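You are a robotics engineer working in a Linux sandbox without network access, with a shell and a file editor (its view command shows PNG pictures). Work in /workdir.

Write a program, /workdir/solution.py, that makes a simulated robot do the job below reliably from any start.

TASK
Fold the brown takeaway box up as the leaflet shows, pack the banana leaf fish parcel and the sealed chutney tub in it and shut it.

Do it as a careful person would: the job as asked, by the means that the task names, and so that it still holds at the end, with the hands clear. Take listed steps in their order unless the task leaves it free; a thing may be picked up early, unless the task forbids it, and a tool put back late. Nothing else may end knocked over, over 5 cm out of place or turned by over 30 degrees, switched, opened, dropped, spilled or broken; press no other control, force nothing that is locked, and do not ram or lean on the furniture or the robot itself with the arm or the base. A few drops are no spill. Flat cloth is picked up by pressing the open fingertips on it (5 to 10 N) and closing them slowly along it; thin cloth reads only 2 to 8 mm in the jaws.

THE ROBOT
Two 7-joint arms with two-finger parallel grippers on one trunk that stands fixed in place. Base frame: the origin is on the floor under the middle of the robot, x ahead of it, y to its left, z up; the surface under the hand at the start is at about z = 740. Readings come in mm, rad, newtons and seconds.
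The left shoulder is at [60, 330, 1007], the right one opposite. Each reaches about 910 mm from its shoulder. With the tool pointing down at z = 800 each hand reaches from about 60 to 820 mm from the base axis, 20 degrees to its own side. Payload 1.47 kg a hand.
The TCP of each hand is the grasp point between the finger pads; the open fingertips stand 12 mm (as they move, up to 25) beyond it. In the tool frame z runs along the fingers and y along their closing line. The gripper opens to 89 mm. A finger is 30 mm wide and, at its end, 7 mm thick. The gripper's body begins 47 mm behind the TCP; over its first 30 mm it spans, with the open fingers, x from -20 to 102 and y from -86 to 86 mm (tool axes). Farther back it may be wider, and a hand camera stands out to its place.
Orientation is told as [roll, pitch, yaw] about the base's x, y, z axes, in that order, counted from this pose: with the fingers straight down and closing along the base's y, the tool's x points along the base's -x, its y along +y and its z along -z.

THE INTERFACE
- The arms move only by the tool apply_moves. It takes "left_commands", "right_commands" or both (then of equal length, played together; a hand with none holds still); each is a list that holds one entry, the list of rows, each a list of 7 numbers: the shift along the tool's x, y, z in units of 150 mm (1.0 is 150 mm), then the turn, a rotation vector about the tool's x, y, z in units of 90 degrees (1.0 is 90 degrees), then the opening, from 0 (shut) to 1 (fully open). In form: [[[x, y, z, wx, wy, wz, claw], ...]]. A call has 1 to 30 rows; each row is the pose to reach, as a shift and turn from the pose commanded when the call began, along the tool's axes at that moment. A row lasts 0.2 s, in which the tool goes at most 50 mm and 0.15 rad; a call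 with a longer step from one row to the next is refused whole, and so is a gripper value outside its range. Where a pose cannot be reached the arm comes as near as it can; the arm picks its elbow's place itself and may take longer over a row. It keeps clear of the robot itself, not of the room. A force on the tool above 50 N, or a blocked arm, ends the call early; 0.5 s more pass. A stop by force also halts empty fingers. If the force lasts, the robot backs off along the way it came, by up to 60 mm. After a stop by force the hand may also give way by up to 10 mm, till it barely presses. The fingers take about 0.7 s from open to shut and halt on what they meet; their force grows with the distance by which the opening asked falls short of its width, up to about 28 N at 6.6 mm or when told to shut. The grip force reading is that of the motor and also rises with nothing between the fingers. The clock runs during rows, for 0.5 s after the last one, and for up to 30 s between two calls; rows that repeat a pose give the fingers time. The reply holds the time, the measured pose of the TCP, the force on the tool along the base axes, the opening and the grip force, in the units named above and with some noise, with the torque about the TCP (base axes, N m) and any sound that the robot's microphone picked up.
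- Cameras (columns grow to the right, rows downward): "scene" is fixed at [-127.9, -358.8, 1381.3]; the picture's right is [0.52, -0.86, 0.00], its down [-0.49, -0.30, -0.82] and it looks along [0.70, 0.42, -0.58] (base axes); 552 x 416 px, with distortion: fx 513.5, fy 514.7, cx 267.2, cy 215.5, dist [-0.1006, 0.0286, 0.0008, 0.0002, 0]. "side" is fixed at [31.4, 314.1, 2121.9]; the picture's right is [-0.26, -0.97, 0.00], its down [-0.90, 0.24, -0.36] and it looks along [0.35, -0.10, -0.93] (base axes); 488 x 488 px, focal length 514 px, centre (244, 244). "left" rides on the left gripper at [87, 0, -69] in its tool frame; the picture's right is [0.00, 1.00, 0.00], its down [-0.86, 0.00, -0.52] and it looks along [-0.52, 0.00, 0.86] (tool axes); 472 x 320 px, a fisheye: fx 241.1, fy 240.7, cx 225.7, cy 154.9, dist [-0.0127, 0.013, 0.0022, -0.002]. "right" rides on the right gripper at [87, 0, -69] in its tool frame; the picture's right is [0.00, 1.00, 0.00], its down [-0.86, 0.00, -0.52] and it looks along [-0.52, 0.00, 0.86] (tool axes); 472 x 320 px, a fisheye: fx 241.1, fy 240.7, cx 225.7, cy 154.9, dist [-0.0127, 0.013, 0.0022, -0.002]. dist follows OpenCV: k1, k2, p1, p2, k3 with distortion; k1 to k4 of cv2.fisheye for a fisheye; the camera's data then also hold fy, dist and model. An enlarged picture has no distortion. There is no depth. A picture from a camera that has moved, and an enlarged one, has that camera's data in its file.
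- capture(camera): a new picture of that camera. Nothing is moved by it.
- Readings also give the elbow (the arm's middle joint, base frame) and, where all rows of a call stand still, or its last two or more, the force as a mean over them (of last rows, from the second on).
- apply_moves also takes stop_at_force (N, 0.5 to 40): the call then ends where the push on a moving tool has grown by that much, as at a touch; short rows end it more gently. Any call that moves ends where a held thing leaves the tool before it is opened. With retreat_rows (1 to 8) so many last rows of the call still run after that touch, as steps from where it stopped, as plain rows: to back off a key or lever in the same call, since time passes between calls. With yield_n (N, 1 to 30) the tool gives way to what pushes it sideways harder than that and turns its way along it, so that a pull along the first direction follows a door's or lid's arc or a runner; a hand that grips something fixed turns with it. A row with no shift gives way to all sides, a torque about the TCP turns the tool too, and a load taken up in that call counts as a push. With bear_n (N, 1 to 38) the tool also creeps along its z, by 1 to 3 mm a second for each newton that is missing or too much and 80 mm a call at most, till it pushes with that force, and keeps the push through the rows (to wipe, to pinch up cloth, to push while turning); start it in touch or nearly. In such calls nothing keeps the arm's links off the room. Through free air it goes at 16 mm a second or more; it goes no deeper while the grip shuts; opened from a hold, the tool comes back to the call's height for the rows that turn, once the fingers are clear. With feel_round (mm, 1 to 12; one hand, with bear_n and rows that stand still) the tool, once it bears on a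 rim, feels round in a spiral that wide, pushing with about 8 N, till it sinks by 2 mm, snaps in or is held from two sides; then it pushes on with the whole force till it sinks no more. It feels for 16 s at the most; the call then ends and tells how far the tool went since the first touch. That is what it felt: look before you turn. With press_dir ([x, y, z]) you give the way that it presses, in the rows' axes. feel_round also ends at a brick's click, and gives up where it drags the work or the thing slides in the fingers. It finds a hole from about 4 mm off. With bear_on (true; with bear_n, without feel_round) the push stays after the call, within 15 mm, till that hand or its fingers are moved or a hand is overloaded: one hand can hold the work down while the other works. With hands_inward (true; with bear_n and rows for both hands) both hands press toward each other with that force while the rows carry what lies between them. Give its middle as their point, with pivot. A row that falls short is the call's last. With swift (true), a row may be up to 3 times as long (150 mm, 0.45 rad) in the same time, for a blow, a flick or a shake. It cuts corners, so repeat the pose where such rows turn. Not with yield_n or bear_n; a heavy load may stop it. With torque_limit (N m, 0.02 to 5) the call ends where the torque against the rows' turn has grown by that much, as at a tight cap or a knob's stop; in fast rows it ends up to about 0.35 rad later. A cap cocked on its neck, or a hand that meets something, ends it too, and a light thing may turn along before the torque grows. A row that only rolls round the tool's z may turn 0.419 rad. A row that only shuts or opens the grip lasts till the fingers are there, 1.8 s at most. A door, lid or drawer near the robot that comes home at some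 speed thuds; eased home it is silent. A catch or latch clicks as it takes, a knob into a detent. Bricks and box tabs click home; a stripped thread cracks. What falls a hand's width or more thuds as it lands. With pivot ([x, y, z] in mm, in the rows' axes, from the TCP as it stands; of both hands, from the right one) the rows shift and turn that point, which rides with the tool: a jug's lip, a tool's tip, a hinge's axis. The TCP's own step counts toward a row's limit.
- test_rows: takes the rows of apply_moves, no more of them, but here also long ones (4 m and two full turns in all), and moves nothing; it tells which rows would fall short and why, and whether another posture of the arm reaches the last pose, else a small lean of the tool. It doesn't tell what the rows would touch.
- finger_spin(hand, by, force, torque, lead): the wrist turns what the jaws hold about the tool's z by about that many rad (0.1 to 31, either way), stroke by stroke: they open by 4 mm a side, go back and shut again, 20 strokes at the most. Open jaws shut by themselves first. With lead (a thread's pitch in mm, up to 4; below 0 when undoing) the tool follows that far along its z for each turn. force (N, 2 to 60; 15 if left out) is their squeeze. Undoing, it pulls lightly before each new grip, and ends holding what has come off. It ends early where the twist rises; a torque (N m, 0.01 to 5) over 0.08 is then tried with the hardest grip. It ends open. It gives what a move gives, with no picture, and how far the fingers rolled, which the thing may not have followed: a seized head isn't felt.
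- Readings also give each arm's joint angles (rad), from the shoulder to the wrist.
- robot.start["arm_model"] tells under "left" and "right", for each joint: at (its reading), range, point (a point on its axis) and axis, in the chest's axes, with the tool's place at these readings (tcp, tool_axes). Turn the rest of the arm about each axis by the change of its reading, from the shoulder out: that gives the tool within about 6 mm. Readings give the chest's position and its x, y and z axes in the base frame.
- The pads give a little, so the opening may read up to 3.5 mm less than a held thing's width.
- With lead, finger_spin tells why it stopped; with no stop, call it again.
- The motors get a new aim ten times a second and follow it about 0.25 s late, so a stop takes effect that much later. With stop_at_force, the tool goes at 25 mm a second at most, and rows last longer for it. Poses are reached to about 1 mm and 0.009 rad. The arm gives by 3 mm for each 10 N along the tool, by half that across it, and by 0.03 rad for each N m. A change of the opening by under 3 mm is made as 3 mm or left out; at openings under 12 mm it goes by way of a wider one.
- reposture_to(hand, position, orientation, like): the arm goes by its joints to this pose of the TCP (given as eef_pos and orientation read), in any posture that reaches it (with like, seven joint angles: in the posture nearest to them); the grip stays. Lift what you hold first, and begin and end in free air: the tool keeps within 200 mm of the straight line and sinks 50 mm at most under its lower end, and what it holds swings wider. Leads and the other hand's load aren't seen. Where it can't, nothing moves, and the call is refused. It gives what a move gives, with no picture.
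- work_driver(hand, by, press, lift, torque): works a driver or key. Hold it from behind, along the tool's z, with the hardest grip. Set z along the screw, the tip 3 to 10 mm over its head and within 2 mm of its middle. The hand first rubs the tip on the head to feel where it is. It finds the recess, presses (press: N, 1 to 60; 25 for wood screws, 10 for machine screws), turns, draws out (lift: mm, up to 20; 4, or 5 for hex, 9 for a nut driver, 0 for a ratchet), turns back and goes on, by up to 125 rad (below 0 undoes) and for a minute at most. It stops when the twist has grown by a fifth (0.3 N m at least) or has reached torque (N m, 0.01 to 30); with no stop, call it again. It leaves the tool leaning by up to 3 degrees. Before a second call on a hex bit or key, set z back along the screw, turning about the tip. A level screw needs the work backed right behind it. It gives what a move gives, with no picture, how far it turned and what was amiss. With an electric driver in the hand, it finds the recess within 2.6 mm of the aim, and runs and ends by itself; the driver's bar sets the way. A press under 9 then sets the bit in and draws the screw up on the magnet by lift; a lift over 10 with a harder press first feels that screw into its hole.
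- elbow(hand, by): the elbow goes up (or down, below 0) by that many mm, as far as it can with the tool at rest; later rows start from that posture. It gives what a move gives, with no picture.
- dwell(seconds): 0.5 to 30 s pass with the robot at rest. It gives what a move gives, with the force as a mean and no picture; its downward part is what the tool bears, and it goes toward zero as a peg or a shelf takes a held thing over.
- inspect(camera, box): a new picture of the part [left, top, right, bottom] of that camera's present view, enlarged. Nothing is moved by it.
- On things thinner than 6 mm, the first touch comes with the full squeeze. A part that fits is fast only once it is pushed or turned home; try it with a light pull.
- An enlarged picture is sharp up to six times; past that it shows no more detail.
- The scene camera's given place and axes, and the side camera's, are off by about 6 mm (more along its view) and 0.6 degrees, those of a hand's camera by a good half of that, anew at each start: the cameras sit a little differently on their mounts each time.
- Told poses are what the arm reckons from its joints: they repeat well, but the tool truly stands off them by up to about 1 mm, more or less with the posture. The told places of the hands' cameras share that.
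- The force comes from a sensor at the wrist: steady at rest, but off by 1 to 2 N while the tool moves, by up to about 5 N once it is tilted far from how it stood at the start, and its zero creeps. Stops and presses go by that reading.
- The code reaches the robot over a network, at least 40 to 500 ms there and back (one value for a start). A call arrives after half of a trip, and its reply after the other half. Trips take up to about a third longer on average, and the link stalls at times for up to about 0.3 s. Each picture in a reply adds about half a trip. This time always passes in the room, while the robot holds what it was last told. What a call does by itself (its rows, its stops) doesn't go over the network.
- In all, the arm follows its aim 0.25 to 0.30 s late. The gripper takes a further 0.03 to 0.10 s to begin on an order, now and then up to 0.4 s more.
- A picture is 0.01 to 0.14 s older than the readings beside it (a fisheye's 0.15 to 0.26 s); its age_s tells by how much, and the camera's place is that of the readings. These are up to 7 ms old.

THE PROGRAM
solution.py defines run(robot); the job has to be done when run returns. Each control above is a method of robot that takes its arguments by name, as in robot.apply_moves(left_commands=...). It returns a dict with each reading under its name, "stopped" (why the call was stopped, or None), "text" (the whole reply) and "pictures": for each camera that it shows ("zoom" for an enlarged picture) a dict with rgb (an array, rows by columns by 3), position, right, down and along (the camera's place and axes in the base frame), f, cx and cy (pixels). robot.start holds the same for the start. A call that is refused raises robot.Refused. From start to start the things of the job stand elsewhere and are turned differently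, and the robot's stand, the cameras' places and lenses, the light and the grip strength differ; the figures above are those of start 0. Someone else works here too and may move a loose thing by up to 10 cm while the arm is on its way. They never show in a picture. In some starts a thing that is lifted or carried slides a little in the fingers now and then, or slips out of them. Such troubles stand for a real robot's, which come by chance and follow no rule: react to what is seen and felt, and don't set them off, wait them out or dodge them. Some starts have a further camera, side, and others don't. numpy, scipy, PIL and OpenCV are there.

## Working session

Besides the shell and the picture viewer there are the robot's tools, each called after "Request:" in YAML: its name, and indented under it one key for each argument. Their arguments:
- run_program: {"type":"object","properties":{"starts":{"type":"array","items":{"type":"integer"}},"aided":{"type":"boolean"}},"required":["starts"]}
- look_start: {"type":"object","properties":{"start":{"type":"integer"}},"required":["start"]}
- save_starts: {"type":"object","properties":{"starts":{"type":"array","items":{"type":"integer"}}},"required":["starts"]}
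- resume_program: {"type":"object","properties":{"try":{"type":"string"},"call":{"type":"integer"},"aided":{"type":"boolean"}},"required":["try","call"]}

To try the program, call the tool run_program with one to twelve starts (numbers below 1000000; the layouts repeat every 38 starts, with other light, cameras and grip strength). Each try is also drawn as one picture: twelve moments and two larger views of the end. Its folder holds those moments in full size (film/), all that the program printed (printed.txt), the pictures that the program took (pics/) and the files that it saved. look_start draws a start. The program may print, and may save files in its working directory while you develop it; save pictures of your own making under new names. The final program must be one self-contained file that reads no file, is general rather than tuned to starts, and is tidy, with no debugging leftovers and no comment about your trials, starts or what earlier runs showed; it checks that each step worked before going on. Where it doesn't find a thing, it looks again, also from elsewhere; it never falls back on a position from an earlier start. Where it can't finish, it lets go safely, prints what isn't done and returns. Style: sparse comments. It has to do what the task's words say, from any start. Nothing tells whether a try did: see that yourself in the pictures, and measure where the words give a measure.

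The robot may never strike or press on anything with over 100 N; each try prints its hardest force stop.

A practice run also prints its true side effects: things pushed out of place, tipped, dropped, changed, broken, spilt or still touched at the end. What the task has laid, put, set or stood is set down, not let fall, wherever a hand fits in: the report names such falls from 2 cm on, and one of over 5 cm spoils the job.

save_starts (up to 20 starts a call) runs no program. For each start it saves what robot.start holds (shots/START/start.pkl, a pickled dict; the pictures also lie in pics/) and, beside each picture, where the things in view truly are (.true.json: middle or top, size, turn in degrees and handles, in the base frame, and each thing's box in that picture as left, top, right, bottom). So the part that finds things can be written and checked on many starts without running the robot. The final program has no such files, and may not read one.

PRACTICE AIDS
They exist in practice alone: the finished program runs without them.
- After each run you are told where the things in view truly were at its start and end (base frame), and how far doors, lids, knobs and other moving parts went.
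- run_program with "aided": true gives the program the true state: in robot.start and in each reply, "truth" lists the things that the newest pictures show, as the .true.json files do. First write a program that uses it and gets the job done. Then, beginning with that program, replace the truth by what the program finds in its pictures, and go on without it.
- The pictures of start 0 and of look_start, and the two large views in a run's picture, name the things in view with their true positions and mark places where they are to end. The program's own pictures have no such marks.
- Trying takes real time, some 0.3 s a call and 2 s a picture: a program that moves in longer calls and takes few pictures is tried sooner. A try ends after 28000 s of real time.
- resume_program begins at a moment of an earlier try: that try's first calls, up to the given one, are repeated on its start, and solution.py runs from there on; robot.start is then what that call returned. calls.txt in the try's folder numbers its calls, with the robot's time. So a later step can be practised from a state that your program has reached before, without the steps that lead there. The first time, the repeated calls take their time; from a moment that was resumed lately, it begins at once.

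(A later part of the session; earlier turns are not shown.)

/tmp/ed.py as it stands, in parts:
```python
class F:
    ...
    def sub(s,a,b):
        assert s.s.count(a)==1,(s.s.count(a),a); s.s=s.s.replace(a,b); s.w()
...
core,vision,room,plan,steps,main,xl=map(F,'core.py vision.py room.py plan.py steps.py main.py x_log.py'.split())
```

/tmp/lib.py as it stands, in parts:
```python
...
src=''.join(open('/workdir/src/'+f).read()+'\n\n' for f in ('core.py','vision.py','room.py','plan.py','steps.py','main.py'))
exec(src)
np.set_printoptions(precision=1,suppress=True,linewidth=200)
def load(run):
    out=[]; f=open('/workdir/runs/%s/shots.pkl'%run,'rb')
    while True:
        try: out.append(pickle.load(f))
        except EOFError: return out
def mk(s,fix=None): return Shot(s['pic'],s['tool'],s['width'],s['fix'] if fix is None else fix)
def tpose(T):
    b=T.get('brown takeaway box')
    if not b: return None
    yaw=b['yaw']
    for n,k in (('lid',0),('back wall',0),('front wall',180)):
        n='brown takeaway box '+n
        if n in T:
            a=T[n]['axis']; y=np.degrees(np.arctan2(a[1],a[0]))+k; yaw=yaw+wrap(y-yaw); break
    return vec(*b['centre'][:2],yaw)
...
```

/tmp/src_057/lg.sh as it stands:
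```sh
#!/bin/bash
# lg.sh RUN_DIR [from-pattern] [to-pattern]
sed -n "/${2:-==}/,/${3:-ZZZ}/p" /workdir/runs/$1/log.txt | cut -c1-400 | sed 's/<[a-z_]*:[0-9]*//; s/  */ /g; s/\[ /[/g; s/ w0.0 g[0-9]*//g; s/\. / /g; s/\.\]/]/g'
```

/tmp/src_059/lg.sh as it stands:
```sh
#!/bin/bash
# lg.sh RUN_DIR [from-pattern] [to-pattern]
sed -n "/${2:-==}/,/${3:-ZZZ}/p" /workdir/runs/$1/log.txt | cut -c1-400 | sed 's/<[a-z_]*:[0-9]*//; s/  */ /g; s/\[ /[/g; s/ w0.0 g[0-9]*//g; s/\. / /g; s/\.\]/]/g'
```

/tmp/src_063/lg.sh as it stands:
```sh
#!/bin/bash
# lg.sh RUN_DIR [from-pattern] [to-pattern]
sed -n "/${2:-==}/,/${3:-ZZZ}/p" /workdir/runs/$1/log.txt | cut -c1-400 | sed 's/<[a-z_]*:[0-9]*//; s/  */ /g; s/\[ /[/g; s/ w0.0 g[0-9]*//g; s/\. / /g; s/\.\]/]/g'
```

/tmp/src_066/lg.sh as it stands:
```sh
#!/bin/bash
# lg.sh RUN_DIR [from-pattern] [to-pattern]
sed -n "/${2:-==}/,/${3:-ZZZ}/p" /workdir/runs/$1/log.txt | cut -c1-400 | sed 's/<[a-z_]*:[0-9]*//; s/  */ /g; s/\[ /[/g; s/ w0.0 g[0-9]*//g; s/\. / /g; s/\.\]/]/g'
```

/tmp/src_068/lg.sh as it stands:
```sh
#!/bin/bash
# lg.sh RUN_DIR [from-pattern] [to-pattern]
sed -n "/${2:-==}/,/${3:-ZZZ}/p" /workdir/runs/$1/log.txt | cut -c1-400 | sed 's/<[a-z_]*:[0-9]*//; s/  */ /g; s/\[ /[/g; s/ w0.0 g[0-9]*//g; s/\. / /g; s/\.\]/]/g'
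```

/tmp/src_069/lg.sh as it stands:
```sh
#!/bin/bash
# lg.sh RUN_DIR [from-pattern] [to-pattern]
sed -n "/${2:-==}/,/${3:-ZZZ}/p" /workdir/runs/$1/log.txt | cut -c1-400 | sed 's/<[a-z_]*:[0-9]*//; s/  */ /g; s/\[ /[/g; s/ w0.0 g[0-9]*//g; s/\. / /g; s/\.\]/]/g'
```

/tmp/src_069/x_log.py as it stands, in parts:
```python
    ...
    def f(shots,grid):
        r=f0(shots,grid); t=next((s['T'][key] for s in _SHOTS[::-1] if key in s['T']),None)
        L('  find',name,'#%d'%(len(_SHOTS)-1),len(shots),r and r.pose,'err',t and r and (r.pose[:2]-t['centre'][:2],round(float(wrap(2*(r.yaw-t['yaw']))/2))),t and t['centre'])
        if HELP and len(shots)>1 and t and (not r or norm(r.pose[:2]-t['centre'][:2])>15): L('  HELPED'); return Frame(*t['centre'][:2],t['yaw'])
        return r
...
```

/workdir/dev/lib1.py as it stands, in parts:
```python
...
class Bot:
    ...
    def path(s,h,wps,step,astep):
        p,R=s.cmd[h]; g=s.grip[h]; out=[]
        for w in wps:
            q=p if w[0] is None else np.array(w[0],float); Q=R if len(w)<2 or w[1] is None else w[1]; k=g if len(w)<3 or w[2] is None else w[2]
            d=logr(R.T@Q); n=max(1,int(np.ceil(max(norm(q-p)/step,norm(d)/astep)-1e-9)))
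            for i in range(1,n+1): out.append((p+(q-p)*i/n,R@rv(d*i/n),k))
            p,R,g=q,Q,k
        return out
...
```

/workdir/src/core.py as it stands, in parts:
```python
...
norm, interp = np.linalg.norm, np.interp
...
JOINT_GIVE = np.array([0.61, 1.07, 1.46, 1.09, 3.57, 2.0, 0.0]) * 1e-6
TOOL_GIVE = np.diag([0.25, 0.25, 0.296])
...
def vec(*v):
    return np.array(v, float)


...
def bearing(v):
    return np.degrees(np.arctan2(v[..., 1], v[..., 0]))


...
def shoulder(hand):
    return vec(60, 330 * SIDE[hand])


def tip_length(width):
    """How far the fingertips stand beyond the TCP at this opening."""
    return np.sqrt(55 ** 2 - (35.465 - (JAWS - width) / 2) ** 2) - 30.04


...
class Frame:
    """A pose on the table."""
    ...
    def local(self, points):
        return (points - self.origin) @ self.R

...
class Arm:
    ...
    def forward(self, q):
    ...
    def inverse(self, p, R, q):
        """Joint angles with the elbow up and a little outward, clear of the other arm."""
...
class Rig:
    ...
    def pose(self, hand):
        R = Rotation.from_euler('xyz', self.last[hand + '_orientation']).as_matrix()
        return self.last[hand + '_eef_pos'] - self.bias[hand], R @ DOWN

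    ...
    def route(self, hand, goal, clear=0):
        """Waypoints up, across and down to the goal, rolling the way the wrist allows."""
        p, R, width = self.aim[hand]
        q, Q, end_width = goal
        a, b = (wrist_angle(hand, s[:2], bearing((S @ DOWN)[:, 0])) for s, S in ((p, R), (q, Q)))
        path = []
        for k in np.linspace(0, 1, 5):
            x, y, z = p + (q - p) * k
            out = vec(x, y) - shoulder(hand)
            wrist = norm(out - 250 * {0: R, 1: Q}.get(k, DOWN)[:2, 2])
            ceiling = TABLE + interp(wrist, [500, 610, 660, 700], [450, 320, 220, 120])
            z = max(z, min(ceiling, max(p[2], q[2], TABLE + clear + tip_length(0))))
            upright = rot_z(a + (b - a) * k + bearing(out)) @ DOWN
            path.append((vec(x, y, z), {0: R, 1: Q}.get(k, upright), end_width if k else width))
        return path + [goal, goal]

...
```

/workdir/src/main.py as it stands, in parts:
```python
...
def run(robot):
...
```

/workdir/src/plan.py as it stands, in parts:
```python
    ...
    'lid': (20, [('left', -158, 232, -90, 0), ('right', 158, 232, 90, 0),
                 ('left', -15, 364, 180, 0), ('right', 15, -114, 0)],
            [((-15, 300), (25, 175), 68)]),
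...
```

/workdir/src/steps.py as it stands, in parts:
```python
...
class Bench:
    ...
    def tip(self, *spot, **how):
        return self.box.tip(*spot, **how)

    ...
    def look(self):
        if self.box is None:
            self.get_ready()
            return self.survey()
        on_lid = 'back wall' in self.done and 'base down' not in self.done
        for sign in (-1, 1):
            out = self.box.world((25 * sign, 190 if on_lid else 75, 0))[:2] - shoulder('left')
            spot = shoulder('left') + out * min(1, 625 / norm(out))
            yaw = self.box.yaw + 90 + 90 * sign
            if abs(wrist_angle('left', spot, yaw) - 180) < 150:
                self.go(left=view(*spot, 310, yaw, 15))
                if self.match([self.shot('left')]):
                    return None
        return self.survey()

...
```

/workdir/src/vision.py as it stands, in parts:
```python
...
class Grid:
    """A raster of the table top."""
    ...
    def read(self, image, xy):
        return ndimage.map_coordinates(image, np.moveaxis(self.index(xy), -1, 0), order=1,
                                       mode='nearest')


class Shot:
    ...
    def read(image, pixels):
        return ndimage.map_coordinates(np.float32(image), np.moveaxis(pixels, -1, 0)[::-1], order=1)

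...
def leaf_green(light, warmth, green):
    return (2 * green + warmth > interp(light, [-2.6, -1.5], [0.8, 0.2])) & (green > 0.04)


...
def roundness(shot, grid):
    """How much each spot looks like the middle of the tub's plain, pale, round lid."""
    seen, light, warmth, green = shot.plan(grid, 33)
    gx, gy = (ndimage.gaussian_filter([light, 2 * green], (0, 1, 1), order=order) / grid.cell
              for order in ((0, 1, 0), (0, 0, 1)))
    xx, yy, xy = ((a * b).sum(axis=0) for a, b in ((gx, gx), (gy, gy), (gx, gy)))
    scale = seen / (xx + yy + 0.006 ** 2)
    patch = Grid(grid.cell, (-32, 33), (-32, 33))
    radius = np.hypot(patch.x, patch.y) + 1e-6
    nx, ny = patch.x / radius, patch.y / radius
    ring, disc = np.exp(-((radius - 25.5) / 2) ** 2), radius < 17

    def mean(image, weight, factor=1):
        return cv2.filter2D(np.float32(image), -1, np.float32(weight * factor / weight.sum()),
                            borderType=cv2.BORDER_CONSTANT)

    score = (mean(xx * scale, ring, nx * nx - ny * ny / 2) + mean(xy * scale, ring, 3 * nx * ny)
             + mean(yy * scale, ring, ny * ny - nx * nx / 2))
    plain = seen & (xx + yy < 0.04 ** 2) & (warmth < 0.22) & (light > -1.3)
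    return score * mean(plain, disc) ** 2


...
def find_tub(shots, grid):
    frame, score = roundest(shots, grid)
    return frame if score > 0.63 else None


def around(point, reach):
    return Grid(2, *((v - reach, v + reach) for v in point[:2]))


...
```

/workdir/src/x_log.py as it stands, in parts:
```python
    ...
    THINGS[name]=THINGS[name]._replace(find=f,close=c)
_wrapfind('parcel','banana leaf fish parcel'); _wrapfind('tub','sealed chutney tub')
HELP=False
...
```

View /tmp/a.png

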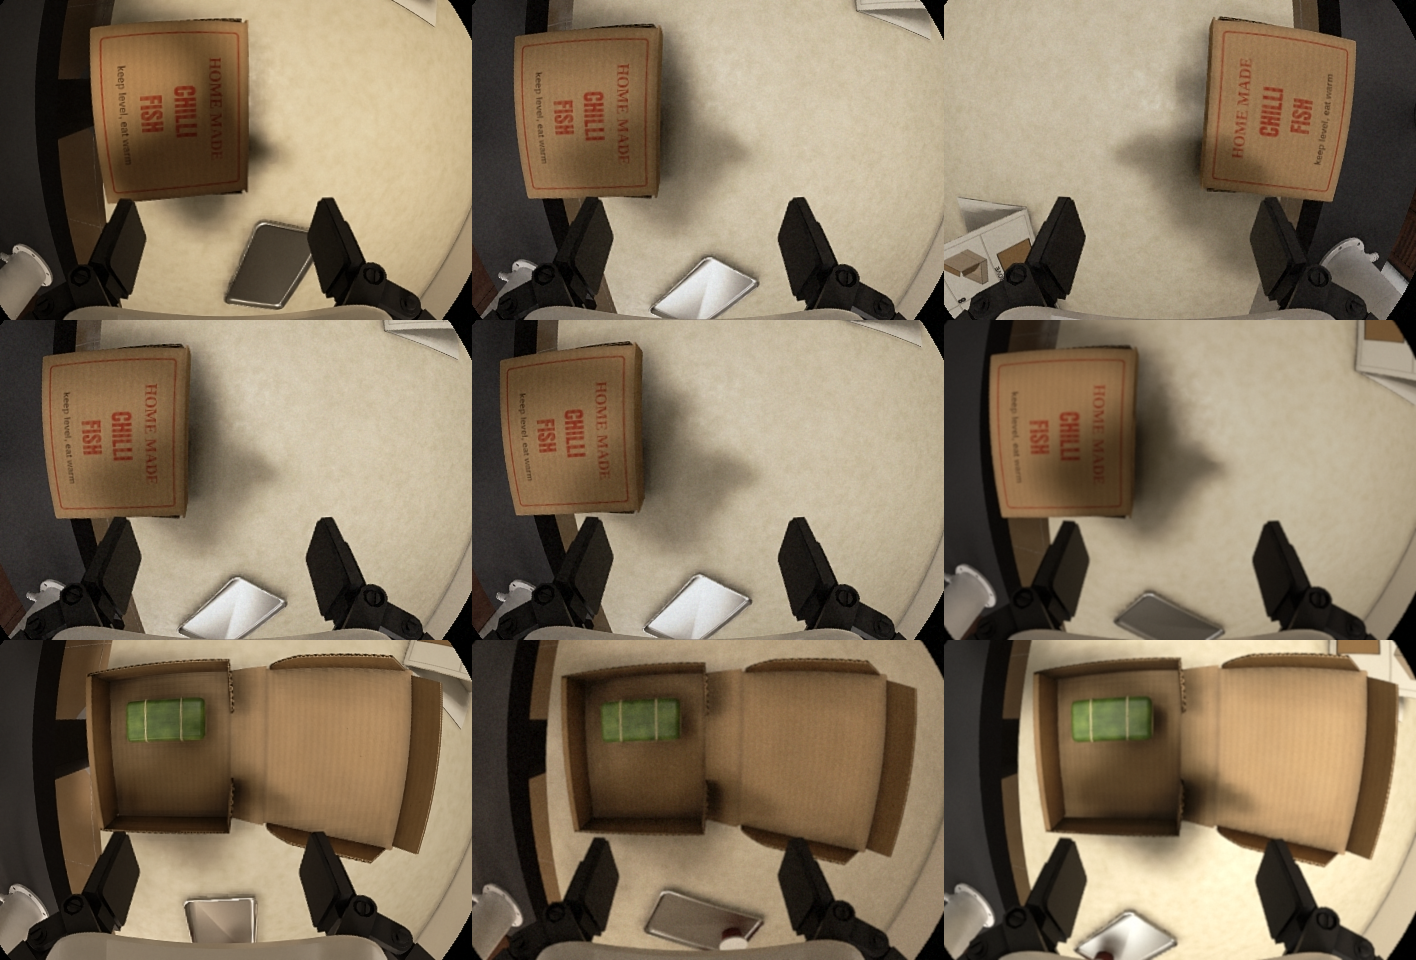

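```bash
cd /workdir; cat > /tmp/v7.py <<'E'
import sys
_src=open('/tmp/lib.py').read().replace("exec(src)","src=src.replace('(warmth < 0.22) & (light > -1.3)','(warmth < PW) & (light > -1.3) & (green < PG)'); exec(src)")
exec(_src)
import glob
from multiprocessing import Pool
VAR=[(0.22,9),(0.22,0.1),(0.3,0.1),(0.35,0.1),(0.3,0.13)]
def score(shots,grid):
    scores = [roundness(shot, grid) for shot in shots]
    if len(scores) > 1:
        scores = np.sort([ndimage.maximum_filter(score, 5) for score in scores], axis=0)[-2:]
    return ndimage.gaussian_filter(np.mean(scores, axis=0), 0.5)
def one(run):
    global PW,PG
    out=[]
    try: S=load(run)
    except Exception: return out
    edge=250
    if os.path.exists('/workdir/runs/%s/room.pkl'%run): edge=pickle.load(open('/workdir/runs/%s/room.pkl'%run,'rb'))[0]
    jobs=[]; i=0
    while i<len(S):
        s=S[i]; T=s['T']
        if s['hand']=='right' and s['width']>85 and i+2<len(S) and all(k['hand']=='right' and k['width']>85 for k in S[i:i+3]):
            t=next((k['T']['sealed chutney tub'] for k in S[i:i+3] if 'sealed chutney tub' in k['T']),None)
            if t: jobs.append(('far',i,[mk(k) for k in S[i:i+3]],Grid(2,(edge+15,850),(-620,320)),t))
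            i+=3; continue
        t=T.get('sealed chutney tub')
        if s['hand']=='right' and t and norm(s['tool'][0][:2]-t['centre'][:2])<25: jobs.append(('close',i,[mk(s)],around(s['tool'][0],46),t))
        if s['hand']=='left' and ('base down' if run[:3]>='070' else 'back wall') in s['done'] and 'lid' not in s['done'] and not ('attempt' in s['where'] and run[:3]<='058'):
            jobs.append(('box',i,[mk(s)],around(Frame(*s['box']).origin,130),t))
        i+=1
    for kind,i,shots,grid,t in jobs:
        row=[]
        for PW,PG in VAR:
            sc=score(shots,grid); d=np.hypot(grid.x-t['centre'][0],grid.y-t['centre'][1]) if t else grid.x*0+999
            good=sc[d<8].max() if (d<8).any() else np.nan
            if kind=='box':
                box=Frame(*S[i]['box'])
                if t and not (np.abs(box.local(vec(*t['centre']))[:2])<90).all(): good=np.nan
            row.append((good,sc[d>20].max()))
        out.append((kind,run,i,row))
    return out
runs=[r.split('/')[-1] for r in sorted(glob.glob('/workdir/runs/0[567]*_*')) if os.path.exists(r+'/shots.pkl') and r.split('/')[-1][:3]>='056']
with Pool(4) as p: R=sum(p.map(one,runs),[])
pickle.dump(R,open('/tmp/R.pkl','wb'))
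for kind in ('far','close','box'):
    A=np.array([r[3] for r in R if r[0]==kind]); N=[r[1:3] for r in R if r[0]==kind]; print(kind,len(A))
    for v,var in enumerate(VAR):
        g=A[:,v,0]; o=np.argsort(g)[:5]; f=np.argsort(-A[:,v,1])[:4]
        print(' ',var,'true',' '.join('%.2f'%g[k] for k in o),N[o[0]],'false',' '.join('%.2f'%A[k,v,1] for k in f),N[f[0]])
E
time python3 /tmp/v7.py
```

```text
far 154
  (0.22, 9) true 0.63 0.64 0.73 0.73 0.75 ('057_start9', 37) false 0.67 0.65 0.65 0.64 ('068_start1020', 19)
  (0.22, 0.1) true 0.43 0.56 0.60 0.63 0.63 ('065_start100', 20) false 0.63 0.61 0.50 0.49 ('068_start1020', 19)
  (0.3, 0.1) true 0.43 0.56 0.60 0.63 0.63 ('065_start100', 20) false 0.63 0.61 0.53 0.50 ('068_start1020', 19)
  (0.35, 0.1) true 0.43 0.56 0.60 0.63 0.63 ('065_start100', 20) false 0.63 0.61 0.54 0.53 ('068_start1020', 19)
  (0.3, 0.13) true 0.60 0.63 0.63 0.64 0.73 ('062_start45', 19) false 0.63 0.61 0.53 0.51 ('068_start1020', 19)
close 79
  (0.22, 9) true 0.00 0.01 0.02 0.03 0.04 ('068_start1020', 27) false 0.46 0.45 0.44 0.43 ('056_start1', 9)
  (0.22, 0.1) true 0.00 0.01 0.01 0.02 0.03 ('068_start1020', 27) false 0.46 0.45 0.44 0.43 ('056_start1', 9)
  (0.3, 0.1) true 0.01 0.01 0.02 0.03 0.05 ('056_start11', 9) false 0.46 0.45 0.44 0.43 ('056_start1', 9)
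  (0.35, 0.1) true 0.01 0.01 0.02 0.03 0.05 ('056_start11', 9) false 0.46 0.45 0.44 0.43 ('056_start1', 9)
  (0.3, 0.13) true 0.01 0.02 0.03 0.04 0.05 ('056_start3', 9) false 0.46 0.45 0.44 0.43 ('056_start1', 9)
box 254
  (0.22, 9) true 0.00 0.95 0.95 0.96 0.96 ('072_start3002', 29) false 0.64 0.63 0.63 0.63 ('068_start1026', 28)
  (0.22, 0.1) true 0.00 0.95 0.95 0.96 0.96 ('072_start3002', 29) false 0.50 0.50 0.49 0.48 ('063_start58', 29)
  (0.3, 0.1) true 0.95 0.95 0.96 0.96 0.96 ('063_start57', 27) false 0.65 0.58 0.57 0.57 ('063_start56', 18)
  (0.35, 0.1) true 0.95 0.95 0.96 0.96 0.96 ('063_start57', 27) false 0.77 0.75 0.75 0.74 ('072_start3035', 24)
  (0.3, 0.13) true 0.95 0.95 0.96 0.96 0.96 ('063_start57', 27) false 0.65 0.61 0.58 0.57 ('063_start56', 18)
real	1m15.276s
user	2m20.934s
sys	0m7.578s
```

```bash
cd /workdir; sed -i "s/& (green < PG)')/\& ~(leaf_green(light,warmth,green) \& (PG<1))')/; s/^VAR=.*/VAR=[(0.22,9),(0.22,0.1),(0.28,0.1),(0.32,0.1)]/" /tmp/v7.py; head -3 /tmp/v7.py; time python3 /tmp/v7.py; python3 - <<'E'
import pickle,numpy as np
R=pickle.load(open('/tmp/R.pkl','rb'))
F=[r for r in R if r[0]=='far']
for r in sorted(F,key=lambda r:r[3][2][0])[:6]: print(r[1:3],np.round(r[3],2).tolist())
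for r in sorted(F,key=lambda r:-r[3][2][1])[:4]: print(r[1:3],np.round(r[3],2).tolist())
E
```

```text
import sys
_src=open('/tmp/lib.py').read().replace("exec(src)","src=src.replace('(warmth < 0.22) & (light > -1.3)','(warmth < PW) & (light > -1.3) & ~(leaf_green(light,warmth,green) & (PG<1))'); exec(src)")
exec(_src)
far 154
  (0.22, 9) true 0.63 0.64 0.73 0.73 0.75 ('057_start9', 37) false 0.67 0.65 0.65 0.64 ('068_start1020', 19)
  (0.22, 0.1) true 0.63 0.64 0.73 0.73 0.75 ('057_start9', 37) false 0.63 0.61 0.51 0.50 ('068_start1020', 19)
  (0.28, 0.1) true 0.63 0.64 0.73 0.73 0.75 ('057_start9', 37) false 0.63 0.61 0.51 0.51 ('068_start1020', 19)
  (0.32, 0.1) true 0.63 0.64 0.73 0.73 0.75 ('057_start9', 37) false 0.63 0.61 0.54 0.53 ('068_start1020', 19)
close 79
  (0.22, 9) true 0.00 0.01 0.02 0.03 0.04 ('068_start1020', 27) false 0.46 0.45 0.44 0.43 ('056_start1', 9)
  (0.22, 0.1) true 0.00 0.01 0.02 0.03 0.04 ('068_start1020', 27) false 0.46 0.45 0.44 0.43 ('056_start1', 9)
  (0.28, 0.1) true 0.01 0.02 0.03 0.04 0.05 ('056_start3', 9) false 0.46 0.45 0.44 0.43 ('056_start1', 9)
  (0.32, 0.1) true 0.01 0.02 0.03 0.04 0.05 ('056_start3', 9) false 0.46 0.45 0.44 0.43 ('056_start1', 9)
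box 254
  (0.22, 9) true 0.00 0.95 0.95 0.96 0.96 ('072_start3002', 29) false 0.64 0.63 0.63 0.63 ('068_start1026', 28)
  (0.22, 0.1) true 0.00 0.95 0.95 0.96 0.96 ('072_start3002', 29) false 0.50 0.49 0.48 0.47 ('063_start58', 29)
  (0.28, 0.1) true 0.95 0.95 0.96 0.96 0.96 ('063_start57', 27) false 0.50 0.49 0.48 0.48 ('063_start58', 29)
  (0.32, 0.1) true 0.95 0.95 0.96 0.96 0.96 ('063_start57', 27) false 0.73 0.67 0.67 0.66 ('063_start56', 17)
('057_start9', 37) [[0.6299999952316284, 0.4399999976158142], [0.6299999952316284, 0.4399999976158142], [0.6299999952316284, 0.4399999976158142], [0.6299999952316284, 0.4399999976158142]]
('057_start9', 32) [[0.6399999856948853, 0.44999998807907104], [0.6399999856948853, 0.44999998807907104], [0.6399999856948853, 0.44999998807907104], [0.6399999856948853, 0.44999998807907104]]
('072_start3012', 25) [[0.7300000190734863, 0.44999998807907104], [0.7300000190734863, 0.44999998807907104], [0.7300000190734863, 0.44999998807907104], [0.7300000190734863, 0.47999998927116394]]
('063_start62', 29) [[0.7300000190734863, 0.4399999976158142], [0.7300000190734863, 0.4399999976158142], [0.7300000190734863, 0.4399999976158142], [0.7300000190734863, 0.4399999976158142]]
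('062_start48', 24) [[0.75, 0.4300000071525574], [0.75, 0.4300000071525574], [0.75, 0.4300000071525574], [0.75, 0.44999998807907104]]
('063_start64', 21) [[0.7599999904632568, 0.6499999761581421], [0.7599999904632568, 0.3700000047683716], [0.7599999904632568, 0.3700000047683716], [0.7599999904632568, 0.3799999952316284]]
('068_start1020', 19) [[0.8600000143051147, 0.6700000166893005], [0.8600000143051147, 0.6299999952316284], [0.8600000143051147, 0.6299999952316284], [0.8600000143051147, 0.6299999952316284]]
('068_start1020', 24) [[0.8899999856948853, 0.6100000143051147], [0.8899999856948853, 0.6100000143051147], [0.8899999856948853, 0.6100000143051147], [0.8899999856948853, 0.6100000143051147]]
('056_start5', 5) [[0.8399999737739563, 0.44999998807907104], [0.8399999737739563, 0.44999998807907104], [0.8399999737739563, 0.5099999904632568], [0.8399999737739563, 0.5299999713897705]]
('068_start1020', 28) [[0.7799999713897705, 0.5099999904632568], [0.7799999713897705, 0.5099999904632568], [0.7799999713897705, 0.5099999904632568], [0.7799999713897705, 0.5099999904632568]]
real	0m59.613s
user	1m51.193s
sys	0m6.269s
```

```bash
cd /workdir; cat > /tmp/e41.py <<'E'
exec(open('/tmp/ed.py').read())
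vision.sub("""    plain = seen & (xx + yy < 0.04 ** 2) & (warmth < 0.22) & (light > -1.3)
    return score * mean(plain, disc) ** 2""","""    pale = (warmth < 0.28) & (light > -1.3) & ~leaf_green(light, warmth, green)
    return score * mean(seen & pale & (xx + yy < 0.04 ** 2), disc) ** 2""")
vision.sub("return frame if score > 0.63 else None","return frame if score > (0.63 if len(shots) > 1 else 0.78) else None")
plan.sub("""('left', -15, 364, 180, 0), ('right', 15, -114, 0)],""","""('left', -15, 364, 180, 0), ('right', 55, 232, 90), ('right', 15, -114, 0)],""")
core.sub("interp(wrist, [500, 610, 660, 700], [450, 320, 220, 120])","interp(wrist, [500, 610, 660, 700, 730], [450, 320, 220, 120, 30])")
E
python3 /tmp/e41.py; python3 /tmp/v5.py; for r in runs/072_*; do echo $r; src/lg.sh $(basename $r) '== front roll' '== front wall' | grep -A3 'BIAS right' | grep -v BIAS | sed 's/ L\[.*//' ; done
```

```text
 0 298 [350 80 -78] s18(2) o30 h27 | [400 60 -82] s19(5) o54 h27
 1 194 [330 70 -90] s18(7) o36 h45 | [400 70 -82] s17(5) o25 h44
 2 298 [350 80 -86] s19(7) o20 h43 | [400 60 -82] s19(5) o94 h42
 3 250 [330 30 -86] s18(2) o69 h30 | [400 60 -82] s19(5) o96 h30
 4 246 [330 70 -90] s18(7) o64 h45 | [400 60 -82] s19(5) o44 h42
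 5 298 [350 80 -86] s19(7) o25 h43 | [400 60 -82] s19(5) o38 h42
 6 246 [330 80 -86] s20(7) o21 h38 | [400 60 -82] s19(5) o21 h38
 7 246 [320 150 -78] s17(6) o26 h35 | [390 110 -74] s22(3) o24 h34
 8 198 [330 70 -90] s18(7) o21 h45 | [400 60 -82] s19(5) o35 h42
 9 298 [360 110 -82] s18(7) o22 h44 | [400 80 -78] s22(5) o65 h38
10 250 [330  0 -78] s18(2) o23 h54 | [400 50 -82] s20(2) o24 h54
11 246 [360 100 -82] s18(3) o33 h41 | [390 80 -82] s16(5) o53 h41
12 298 [340 100 -86] s17(7) o42 h45 | [400 60 -82] s19(5) o69 h42
13 350 [380 110 -82] s8(5) o23 h48 | [440 70 -74] s9(2) o29 h35
14 298 [360 80 -82] s21(4) o26 h37 | [400 60 -82] s19(5) o22 h37
15 298 [350 80 -86] s19(7) o18 h43 | [400 60 -82] s19(5) o113 h42
16 246 [360 110 -82] s18(7) o23 h44 | [390 110 -78] s17(5) o23 h42
17 346 [380 40 -74] s14(1) o24 h71 | [440 40 -70] s13(2) o68 h71
18 246 [350 110 -78] s21(5) o22 h33 | [390 80 -78] s19(3) o22 h33
19 202 [350 90 -86] s18(7) o28 h45 | [400 60 -82] s19(5) o27 h42
20 250 [340 80 -86] s18(0) o17 h41 | [390 90 -78] s19(3) o18 h38
21 298 [360 80 -82] s21(4) o24 h37 | [400 60 -82] s19(5) o27 h37
22 198 [320 160 -82] s12(7) o19 h43 | [380 160 -78] s6(5) o8 h43
23 246 [330 70 -90] s18(7) o39 h45 | [400 60 -82] s19(5) o58 h42
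24 246 [340 110 -82] s18(0) o16 h39 | [390 120 -74] s21(5) o18 h36
25 198 [330 10 -82] s19(2) o17 h48 | [390 40 -86] s15(3) o40 h48
26 198 [330 70 -86] s18(2) o76 h36 | [400 60 -82] s19(5) o71 h36
27 298 [350 80 -86] s19(7) o22 h43 | [400 60 -82] s19(5) o88 h42
29 298 [360 80 -82] s18(3) o21 h37 | [400 70 -82] s17(0) o17 h37
30 250 [350 120 -82] s17(7) o17 h43 | [390 120 -74] s21(5) o19 h36
31 298 [350 80 -86] s19(7) o59 h43 | [400 60 -82] s19(5) o54 h42
32 298 [350 80 -86] s19(7) o39 h43 | [400 60 -82] s19(5) o19 h42
33 250 [350 100 -86] s16(7) o16 h47 | [390 100 -78] s19(5) o14 h40
34 302 [350 90 -86] s18(7) o16 h45 | [400 70 -82] s17(5) o18 h44
35 298 [350 80 -86] s19(7) o24 h43 | [400 60 -82] s19(5) o20 h42
36 198 [320 -30 -74] s19(2) o21 h45 | [400 60 -82] s19(5) o21 h45
37 250 [340 100 -82] s21(7) o30 h37 | [400 70 -82] s17(5) o30 h37
runs/072_start1984
 316 roll_front:1001
 320 roll_front:1006
 324 wait
runs/072_start1998
 340 roll_front:1001
 343 roll_front:1006
 347 wait
runs/072_start2012
 346 roll_front:1001
 349 roll_front:1006
 354 wait
runs/072_start3002
 352 roll_front:1001
 356 roll_front:1006
 360 wait
runs/072_start3005
 324 roll_front:1001
 327 roll_front:1006
 332 wait
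runs/072_start3009
 323 roll_front:1001
 326 roll_front:1006
 331 wait
runs/072_start3012
 383 roll_front:1001
 387 roll_front:1006
 392 wait
runs/072_start3015
 329 roll_front:1001
 332 roll_front:1006
 337 wait
runs/072_start3019
 327 roll_front:1001
 330 roll_front:1006
 334 wait
runs/072_start3026
 359 roll_front:1001
 362 roll_front:1006
 367 wait
runs/072_start3027
 354 roll_front:1001
 357 roll_front:1006
 362 wait
runs/072_start3035
 331 roll_front:1001
 334 roll_front:1006
 339 wait
```

```bash
cd /workdir; for r in runs/072_*; do echo -n "${r#*start} "; src/lg.sh $(basename $r) '== front roll' '== front wall' | grep -E 'touch_down|roll_front|wait' | grep -o 'R\[[^]]*\] F\[[^]]*\]' | sed -n '1,7p' | sed 's/R\[[0-9.]* /[/; s/F\[[-0-9.]* /F[/' | tr '\n' ' '; echo; done; src/lg.sh 072_start1984 '== front roll' '== front wall'
```

```text
1984 [-216.5 -0.2] F[-1.6 4.3] [-206.2 0.1] F[-10.6 4.6] [-193 48 ] F[-5 -0.7] [-192.6 48.5] F[-4.8 -0.3] [-216.6 3.1] F[-0.2 -0.9] [-136.7 74.7] F[-3.9 1 ] [-74 85.6] F[-1.3 -0.1] 
1998 [-214.2 -0.3] F[0.2 4 ] [-208.3 0.2] F[-15.9 7 ] [-194.3 48.8] F[-5.9 0.9] [-194.1 49 ] F[-5.7 1.3] [-214.1 3.2] F[0.5 -0.4] [-136.2 75.2] F[-2.8 2.1] [-74.5 85.5] F[-2.3 0.4] 
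2012 [-216 -0 ] F[0.2 4.8] [-206.2 0.1] F[-14.1 8 ] [-192.4 48.2] F[-4.6 0.5] [-192.2 48.5] F[-4.7 0.7] [-215.7 3.2] F[0.2 0.7] [-135.1 74.3] F[-2.9 2.1] [-72.7 85.7] F[-1.3 0.9] 
3002 [-216.8 -0 ] F[-1.2 3.7] [-208.1 0.1] F[-15 9.4] [-194.9 48.6] F[-4.7 0.6] [-194.6 48.7] F[-4.7 1 ] [-216.5 2.7] F[-0.1 0.5] [-138.2 75.3] F[-4.1 2.1] [-75.8 86.1] F[-1.4 1.3] 
3005 [-216.5 0.1] F[0 4.5] [-207.2 -0.1] F[-12.1 4.6] [-193.7 48.5] F[-4.2 -0.1] [-193.4 48.8] F[-4 0.3] [-216.2 3.3] F[-0 0.4] [-136.9 75.1] F[-3.7 2 ] [-74.3 86.1] F[-1.1 0.9] 
3009 [-215.8 0.2] F[-2.5 7.6] [-206.4 -0.1] F[-14.1 6.9] [-192 48.3] F[-5.5 0.3] [-191.8 48.7] F[-5.5 0.5] [-215.4 2.4] F[-0.3 0.1] [-135.9 74.1] F[-3.8 2.3] [-72.7 85.2] F[-1.4 1.6] 
3012 [-216.2 -0 ] F[-1.9 4.9] [-208.5 0.3] F[-16.5 7.8] [-194.8 48.8] F[-4.8 0.3] [-194.5 49 ] F[-4.7 0.3] [-216.3 3.5] F[-0.2 -0.4] [-137.4 74.5] F[-3.1 1.9] [-75.1 85.9] F[-1.1 0.8] 
3015 [-215.8 -0.2] F[-0.7 4.1] [-207.4 0.2] F[-16.1 10 ] [-193.9 48.1] F[-6.2 0.9] [-193.6 48.4] F[-6 1.1] [-215.5 2.7] F[-0.1 0.2] [-136.6 74.7] F[-3.3 1.8] [-74.4 85.4] F[-1.4 1.2] 
3019 [-216 -0 ] F[-0.5 3.4] [-207.2 0 ] F[-14.2 8.4] [-193.7 48.9] F[-5.4 0.6] [-193.5 49 ] F[-5.1 0.7] [-215.7 3.2] F[0 0] [-136.8 75.7] F[-3.3 2.2] [-74.8 86 ] F[-2.1 0.8] 
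3026 [-216.9 -0 ] F[-0.1 1 ] [-217.1 -0 ] F[-1.2 4.7] [-206.3 0.2] F[-11 2.9] [-192.6 50.4] F[-4.1 0.1] [-192.4 50.7] F[-4 0.3] [-217.3 4.3] F[-0.1 0.2] [-135.7 75.7] F[-2.1 0.4] 
3027 [-216.8 -0.1] F[-0.6 5.1] [-207.3 0.4] F[-15.8 7.8] [-193.4 48 ] F[-5.1 0.1] [-193.1 48.5] F[-5.1 0.5] [-217 3 ] F[-0.3 0.1] [-136.9 74.4] F[-3.8 1.3] [-74.3 85.4] F[-1.6 1.1] 
3035 [-216.4 -0.3] F[-2.5 6.1] [-208.3 0.2] F[-15.8 8.2] [-194.7 49.1] F[-5.7 1 ] [-194.4 49.3] F[-5.5 1 ] [-216.2 3.1] F[-0.1 0.3] [-137.7 74.7] F[-3.3 2 ] [-76.4 85.3] F[-3.5 1.4] 
== front roll t=294.5
 306 hold_base:982 L[-33.3 49.2 80.6] F[0.1 0.4 0.5] R[15.4 -216.1 79.5] F[0.3 -0 -1.1] el 25(0.2,1.9) -30(-0.5,-2.1)
 309 hold:839 L[-33.2 49.6 3.9] F[0.1 -0.3 2 ] 
 310 hold:846 L[-33.4 49.6 3.1] F[1.4 1.4 12.9] 
 312 hold:846 L[-33.4 49.6 2.8] F[-0.7 -1.4 27.6] 
 314 touch_down:830 L[-33.4 49.6 2.7] F[-0.6 -1.1 27.8] R[15.5 -216.5 -0.2] F[2.6 -1.6 4.3] 
 BIAS right 0.6
 316 roll_front:1001 L[-33.4 49.7 2.7] F[-0.5 -0.4 27.2] R[14.4 -206.2 0.1] F[2 -10.6 4.6] 
 320 roll_front:1006 L[-33.2 50.6 2.9] F[-0.1 0.4 26.8] R[15.8 -193 48 ] F[0.6 -5 -0.7] 
 324 wait L[-33.2 50.7 2.9] F[-0.2 0.5 26.6] R[15.8 -192.6 48.5] F[0.8 -4.8 -0.3]
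 326 roll_front:1009 L[-33.2 50.7 2.9] F[-0.3 0.4 27.2] R[15.8 -216.6 3.1] F[0.4 -0.2 -0.9] 
 331 roll_front:1010 L[-33.2 50.9 2.9] F[-0.1 0.8 26.7] R[14.5 -136.7 74.7] F[-0.3 -3.9 1 ] 
 334 roll_front:1014 L[-33.2 50.9 2.9] F[0 1 26.7] R[15.7 -74 85.6] F[-0.4 -1.3 -0.1] 
 336 roll_front:1014 L[-33.2 50.9 2.9] F[-0.1 1 26.8] R[15.3 -58 66.7] F[0.7 -1.5 2.5] 
 338 roll_front:1014 L[-33.2 50.9 2.9] F[-0.1 1.2 26.3] R[13 -44.3 51 ] F[1.2 -5.2 12.4] 
 339 roll_front:1014 L[-33.2 50.9 2.9] F[0 1.1 26.7] R[14.9 -37.6 29.8] F[-0.6 1.1 4.9] 
 341 roll_front:1014 L[-33.2 50.9 2.9] F[0.1 0.8 26.9] R[15.5 -46.8 17.2] F[0.1 3.2 3 ] 
 348 wait L[-33.1 50.8 2.9] F[-0.1 0.8 26.8] R[15.6 -47.9 16.8] F[0.2 2.7 2.6]
 350 roll_front:1018 L[-33.1 50.8 2.9] F[0 0.6 27 ] R[59.7 -95.3 104.8] F[0.2 -0.1 -0.8] 
 352 unhold:852 L[-31.9 49.5 11.9] F[0.1 0.4 0.3] 
 364 look:810 el 5(0.3,2.3) 94(-0.3,1.4)
 fit #10 [469.3 117.5 -89.4] sup 37 moved [1.4 -0.6 0.4] err [0.3 0.5 0 ] FW=51 IW=32 LBE=85 LFE=85 LS=87 RBE=85 RFE=84 RS=86 WT=57 
== front wall t=363.7
```

```bash
cd /workdir; cat > /tmp/v8.py <<'E'
exec(open('/tmp/lib.py').read())
import glob,re
st=pickle.load(open(sorted(glob.glob('/workdir/shots/*/start.pkl'))[0],'rb'))
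arm=Arm(st['arm_model']['right'],np.array(st['chest position']))
def give(box):
    p,R,_=box.tip(15,-206,0,0); swing=np.radians(bearing(p[:2]-shoulder('right')))
    q=arm.inverse(p,R,vec(swing,.2,0,2,0,.8,0)); _,R,J=arm.forward(q)
    J=J[:3]+np.cross(J[3:].T,R[:,2]*tip_length(0)).T
    return box.R.T@((J*JOINT_GIVE)@J.T+R@TOOL_GIVE@R.T)@box.R
rows=[]
for r in sorted(glob.glob('/workdir/runs/0[67]*_*')):
    if not os.path.exists(r+'/log.txt') or r.split('/')[-1]<'062': continue
    t=open(r+'/log.txt').read()
    if '== front roll' not in t: continue
    pre,seg=t.split('== front roll')[:2]; seg=seg.split('== front wall')[0]
    head=seg.split('hold_base')[0]
    m=re.findall(r'fit #\d+ \[([^\]]*)\]',pre+head); box=Frame(*map(float,m[-1].split()))
    L=[l for l in seg.split('\n') if re.search(r'\d (roll_front|touch_down)',l)]
    def g(l):
        m=re.search(r'R\[([^\]]*)\] F\[([^\]]*)\]',l); return [float(v) for v in m[1].split()[1:]+m[2].split()[1:]]
    k=next(i for i,l in enumerate(L) if 'roll_front' in l.split()[1].split('<')[0])
    G=give(box)
    rows.append((G[1,1],r.split('/')[-1],box.pose.round(),G[1,2],g(L[k-1]),g(L[k]),g(L[k+1]),'FAILED' in seg))
for c,n,b,yz,a0,a1,a2,f in sorted(rows,key=lambda r:r[0]): print('%.2f %.2f %-14s'%(c,yz,n),b,a0[2:],a1,a2,'pred %.1f'%((a1[0]+198.5)/a1[2]),'FAIL'*f)
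E
python3 /tmp/v8.py | sed 's/  */ /g'
```

```text
0.68 0.16 072_start3027 [450. 39. -90.] [-0.6, 5.1] [-207.3, 0.4, -15.8, 7.8] [-193.4, 48.0, -5.1, 0.1] pred 0.6 
0.68 0.16 063_start63 [450. 41. -90.] [-0.0, 4.1] [-206.9, 0.3, -14.5, 6.0] [-192.8, 48.5, -5.7, 0.5] pred 0.6 
0.72 0.20 072_start3012 [499. 30. -89.] [-1.9, 4.9] [-208.5, 0.3, -16.5, 7.8] [-194.8, 48.8, -4.8, 0.3] pred 0.6 
0.72 0.20 062_start48 [500. 30. -90.] [-1.5, 4.9] [-206.8, 0.2, -12.9, 5.9] [-193.1, 49.1, -5.2, 0.9] pred 0.6 
0.73 0.16 072_start2012 [449. 69. -90.] [0.2, 4.8] [-206.2, 0.1, -14.1, 8.0] [-192.4, 48.2, -4.6, 0.5] pred 0.5 
0.73 0.16 065_start74 [451. 70. -90.] [-1.8, 7.0] [-205.2, 1.3, -9.8, 5.0] [-191.3, 50.0, -4.8, 0.2] pred 0.7 
0.73 0.15 063_start64 [441. 79. -90.] [-2.0, 4.9] [-207.4, 0.3, -14.1, 7.0] [-193.6, 48.7, -4.4, 0.2] pred 0.6 
0.75 0.16 065_start102 [451. 79. -90.] [-1.6, 6.1] [-206.8, 1.7, -13.5, 4.5] [-192.6, 50.6, -6.0, -0.2] pred 0.6 
0.75 0.19 068_start1032 [499. 50. -90.] [-0.8, 4.6] [-208.0, 0.3, -13.5, 5.8] [-194.8, 48.9, -5.1, 0.7] pred 0.7 
0.77 0.16 068_start1027 [468. 80. -90.] [-0.4, 4.1] [-205.5, 0.0, -10.7, 6.6] [-192.3, 47.7, -5.1, 0.4] pred 0.7 
0.79 0.18 072_start3005 [499. 79. -90.] [0.0, 4.5] [-207.2, -0.1, -12.1, 4.6] [-193.7, 48.5, -4.2, -0.1] pred 0.7 
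0.79 0.19 062_start49 [500. 79. -90.] [-2.0, 5.3] [-207.4, 0.3, -15.0, 6.6] [-194.0, 48.4, -5.4, 0.2] pred 0.6 
0.79 0.18 065_start75 [498. 79. -90.] [-1.7, 5.2] [-208.4, 0.4, -17.1, 8.7] [-194.6, 48.9, -5.0, 0.4] pred 0.6 
0.79 0.18 068_start1029 [498. 80. -90.] [0.5, 2.1] [-205.2, 0.2, -10.0, 3.8] [-191.3, 49.2, -4.8, 0.1] pred 0.7 
0.80 0.18 068_start1030 [500. 81. -90.] [-1.0, 4.6] [-207.5, 0.0, -14.5, 7.5] [-193.3, 48.6, -5.0, 0.0] pred 0.6 
0.80 0.18 063_start61 [500. 81. -90.] [-1.4, 4.8] [-208.1, 0.6, -13.2, 7.3] [-195.1, 48.7, -4.7, 0.4] pred 0.7 
0.81 0.19 063_start58 [500. 89. -90.] [-1.1, 4.2] [-208.1, -0.3, -16.1, 8.5] [-194.0, 48.4, -5.5, 1.0] pred 0.6 
0.82 0.22 068_start1028 [549. 73. -90.] [-0.7, 4.0] [-207.6, 0.1, -13.2, 7.9] [-192.0, 49.6, -0.5, 0.1] pred 0.7 FAIL
0.82 0.21 063_start65 [550. 70. -90.] [-0.5, 4.5] [-207.5, 0.3, -14.7, 6.2] [-193.9, 49.5, -5.2, 0.4] pred 0.6 
0.83 0.21 065_start70 [540. 79. -90.] [0.6, 2.7] [-207.4, -0.3, -13.4, 8.3] [-194.5, 48.3, -4.9, 0.4] pred 0.7 
0.83 0.21 065_start72 [540. 80. -90.] [0.1, 4.7] [-208.5, -0.0, -16.9, 9.3] [-194.8, 48.5, -4.1, 0.1] pred 0.6 
0.83 0.20 072_start3035 [502. 118. -86.] [-2.5, 6.1] [-208.3, 0.2, -15.8, 8.2] [-194.7, 49.1, -5.7, 1.0] pred 0.6 
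0.83 0.18 063_start56 [500. 101. -90.] [0.0, 2.7] [-206.8, -0.3, -14.7, 7.8] [-192.6, 47.9, -5.7, 0.7] pred 0.6 
0.83 0.25 072_start3019 [600. 50. -90.] [-0.5, 3.4] [-207.2, 0.0, -14.2, 8.4] [-193.7, 48.9, -5.4, 0.6] pred 0.6 
0.83 0.16 072_start1998 [450. 139. -86.] [0.2, 4.0] [-208.3, 0.2, -15.9, 7.0] [-194.3, 48.8, -5.9, 0.9] pred 0.6 
0.83 0.22 062_start52 [551. 79. -90.] [-2.3, 6.3] [-207.6, 0.2, -17.4, 9.4] [-193.1, 48.4, -6.6, 0.9] pred 0.5 
0.83 0.20 065_start71 [502. 119. -86.] [-1.6, 3.4] [-208.5, 0.2, -15.1, 6.4] [-194.7, 48.7, -5.3, -0.1] pred 0.7 
0.83 0.16 072_start1984 [468. 118. -90.] [-1.6, 4.3] [-206.2, 0.1, -10.6, 4.6] [-193.0, 48.0, -5.0, -0.7] pred 0.7 
0.83 0.25 062_start55 [600. 50. -90.] [-1.8, 3.9] [-206.5, 0.2, -16.4, 9.5] [-192.2, 48.8, -6.5, 0.9] pred 0.5 
0.83 0.21 065_start73 [549. 79. -90.] [-2.3, 4.8] [-206.3, 0.4, -14.1, 8.3] [-192.1, 48.7, -5.1, 0.2] pred 0.6 
0.83 0.22 072_start3002 [552. 79. -90.] [-1.2, 3.7] [-208.1, 0.1, -15.0, 9.4] [-194.9, 48.6, -4.7, 0.6] pred 0.6 
0.83 0.21 068_start1020 [550. 81. -90.] [-2.2, 5.7] [-209.6, 0.1, -16.3, 9.6] [-196.0, 48.6, -5.3, 0.9] pred 0.7 
0.83 0.21 068_start1031 [550. 79. -90.] [-0.6, 3.9] [-206.9, 0.0, -14.2, 8.4] [-193.5, 48.2, -4.8, 0.5] pred 0.6 
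0.84 0.21 062_start50 [550. 80. -90.] [-1.0, 4.0] [-205.8, 0.5, -11.9, 7.6] [-192.4, 49.4, -5.8, 0.3] pred 0.6 
0.84 0.21 068_start1026 [549. 80. -90.] [-1.9, 5.0] [-207.7, 0.0, -13.7, 7.0] [-194.7, 47.9, -5.6, 0.7] pred 0.7 
0.84 0.21 065_start69 [550. 79. -90.] [0.7, 2.5] [-207.4, -0.0, -12.7, 6.3] [-194.9, 48.3, -3.9, 0.2] pred 0.7 
0.84 0.21 063_start59 [550. 80. -90.] [-0.3, 4.2] [-207.0, 0.7, -11.7, 4.5] [-193.1, 50.1, -4.8, 0.0] pred 0.7 
0.84 0.26 072_start3015 [599. 79. -86.] [-0.7, 4.1] [-207.4, 0.2, -16.1, 10.0] [-193.9, 48.1, -6.2, 0.9] pred 0.6 
0.84 0.26 062_start51 [600. 82. -86.] [0.1, 3.4] [-207.2, 0.3, -15.9, 8.5] [-193.1, 49.1, -5.9, 2.0] pred 0.5 
0.85 0.20 062_start54 [500. 130. -86.] [-0.2, 1.7] [-208.0, 0.5, -16.3, 9.2] [-194.6, 47.7, -5.7, 0.8] pred 0.6 
0.85 0.20 063_start62 [501. 130. -86.] [-1.3, 4.8] [-207.7, 0.4, -13.2, 5.6] [-194.5, 49.3, -4.4, 0.3] pred 0.7 
0.85 0.20 065_start100 [500. 131. -86.] [-1.3, 5.0] [-207.3, -0.0, -14.0, 7.8] [-194.4, 47.8, -5.2, 0.1] pred 0.6 
0.85 0.21 065_start67 [549. 90. -90.] [-1.2, 5.8] [-207.2, 1.3, -12.1, 6.7] [-194.2, 49.3, -4.5, -0.5] pred 0.7 
0.85 0.21 062_start45 [498. 150. -82.] [-0.4, 3.3] [-203.9, -0.0, -8.0, 3.2] [-190.3, 48.4, -5.1, 0.1] pred 0.7 
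0.85 0.16 062_start46 [469. 130. -90.] [-1.1, 6.9] [-205.7, 0.4, -13.3, 7.4] [-192.2, 48.2, -6.2, 1.4] pred 0.5 
0.86 0.19 068_start1033 [490. 139. -86.] [-1.7, 4.9] [-208.6, 0.2, -12.9, 6.7] [-195.5, 49.7, -3.0, 0.3] pred 0.8 
0.86 0.19 072_start3009 [490. 140. -86.] [-2.5, 7.6] [-206.4, -0.1, -14.1, 6.9] [-192.0, 48.3, -5.5, 0.3] pred 0.6 
0.86 0.19 072_start3026 [490. 141. -86.] [-1.2, 4.7] [-206.3, 0.2, -11.0, 2.9] [-192.6, 50.4, -4.1, 0.1] pred 0.7 
0.86 0.19 065_start68 [500. 140. -86.] [-0.8, 4.2] [-208.3, 0.5, -16.2, 9.2] [-194.7, 48.9, -5.8, 1.0] pred 0.6 
0.87 0.18 068_start1048 [439. 180. -82.] [-0.2, 3.6] [-208.0, 0.2, -12.0, 5.5] [-194.7, 48.7, -4.1, -0.5] pred 0.8 
0.90 0.17 063_start57 [499. 148. -89.] [-0.1, 3.6] [-207.6, 0.2, -13.7, 7.8] [-194.4, 48.3, -4.8, 0.1] pred 0.7 
```

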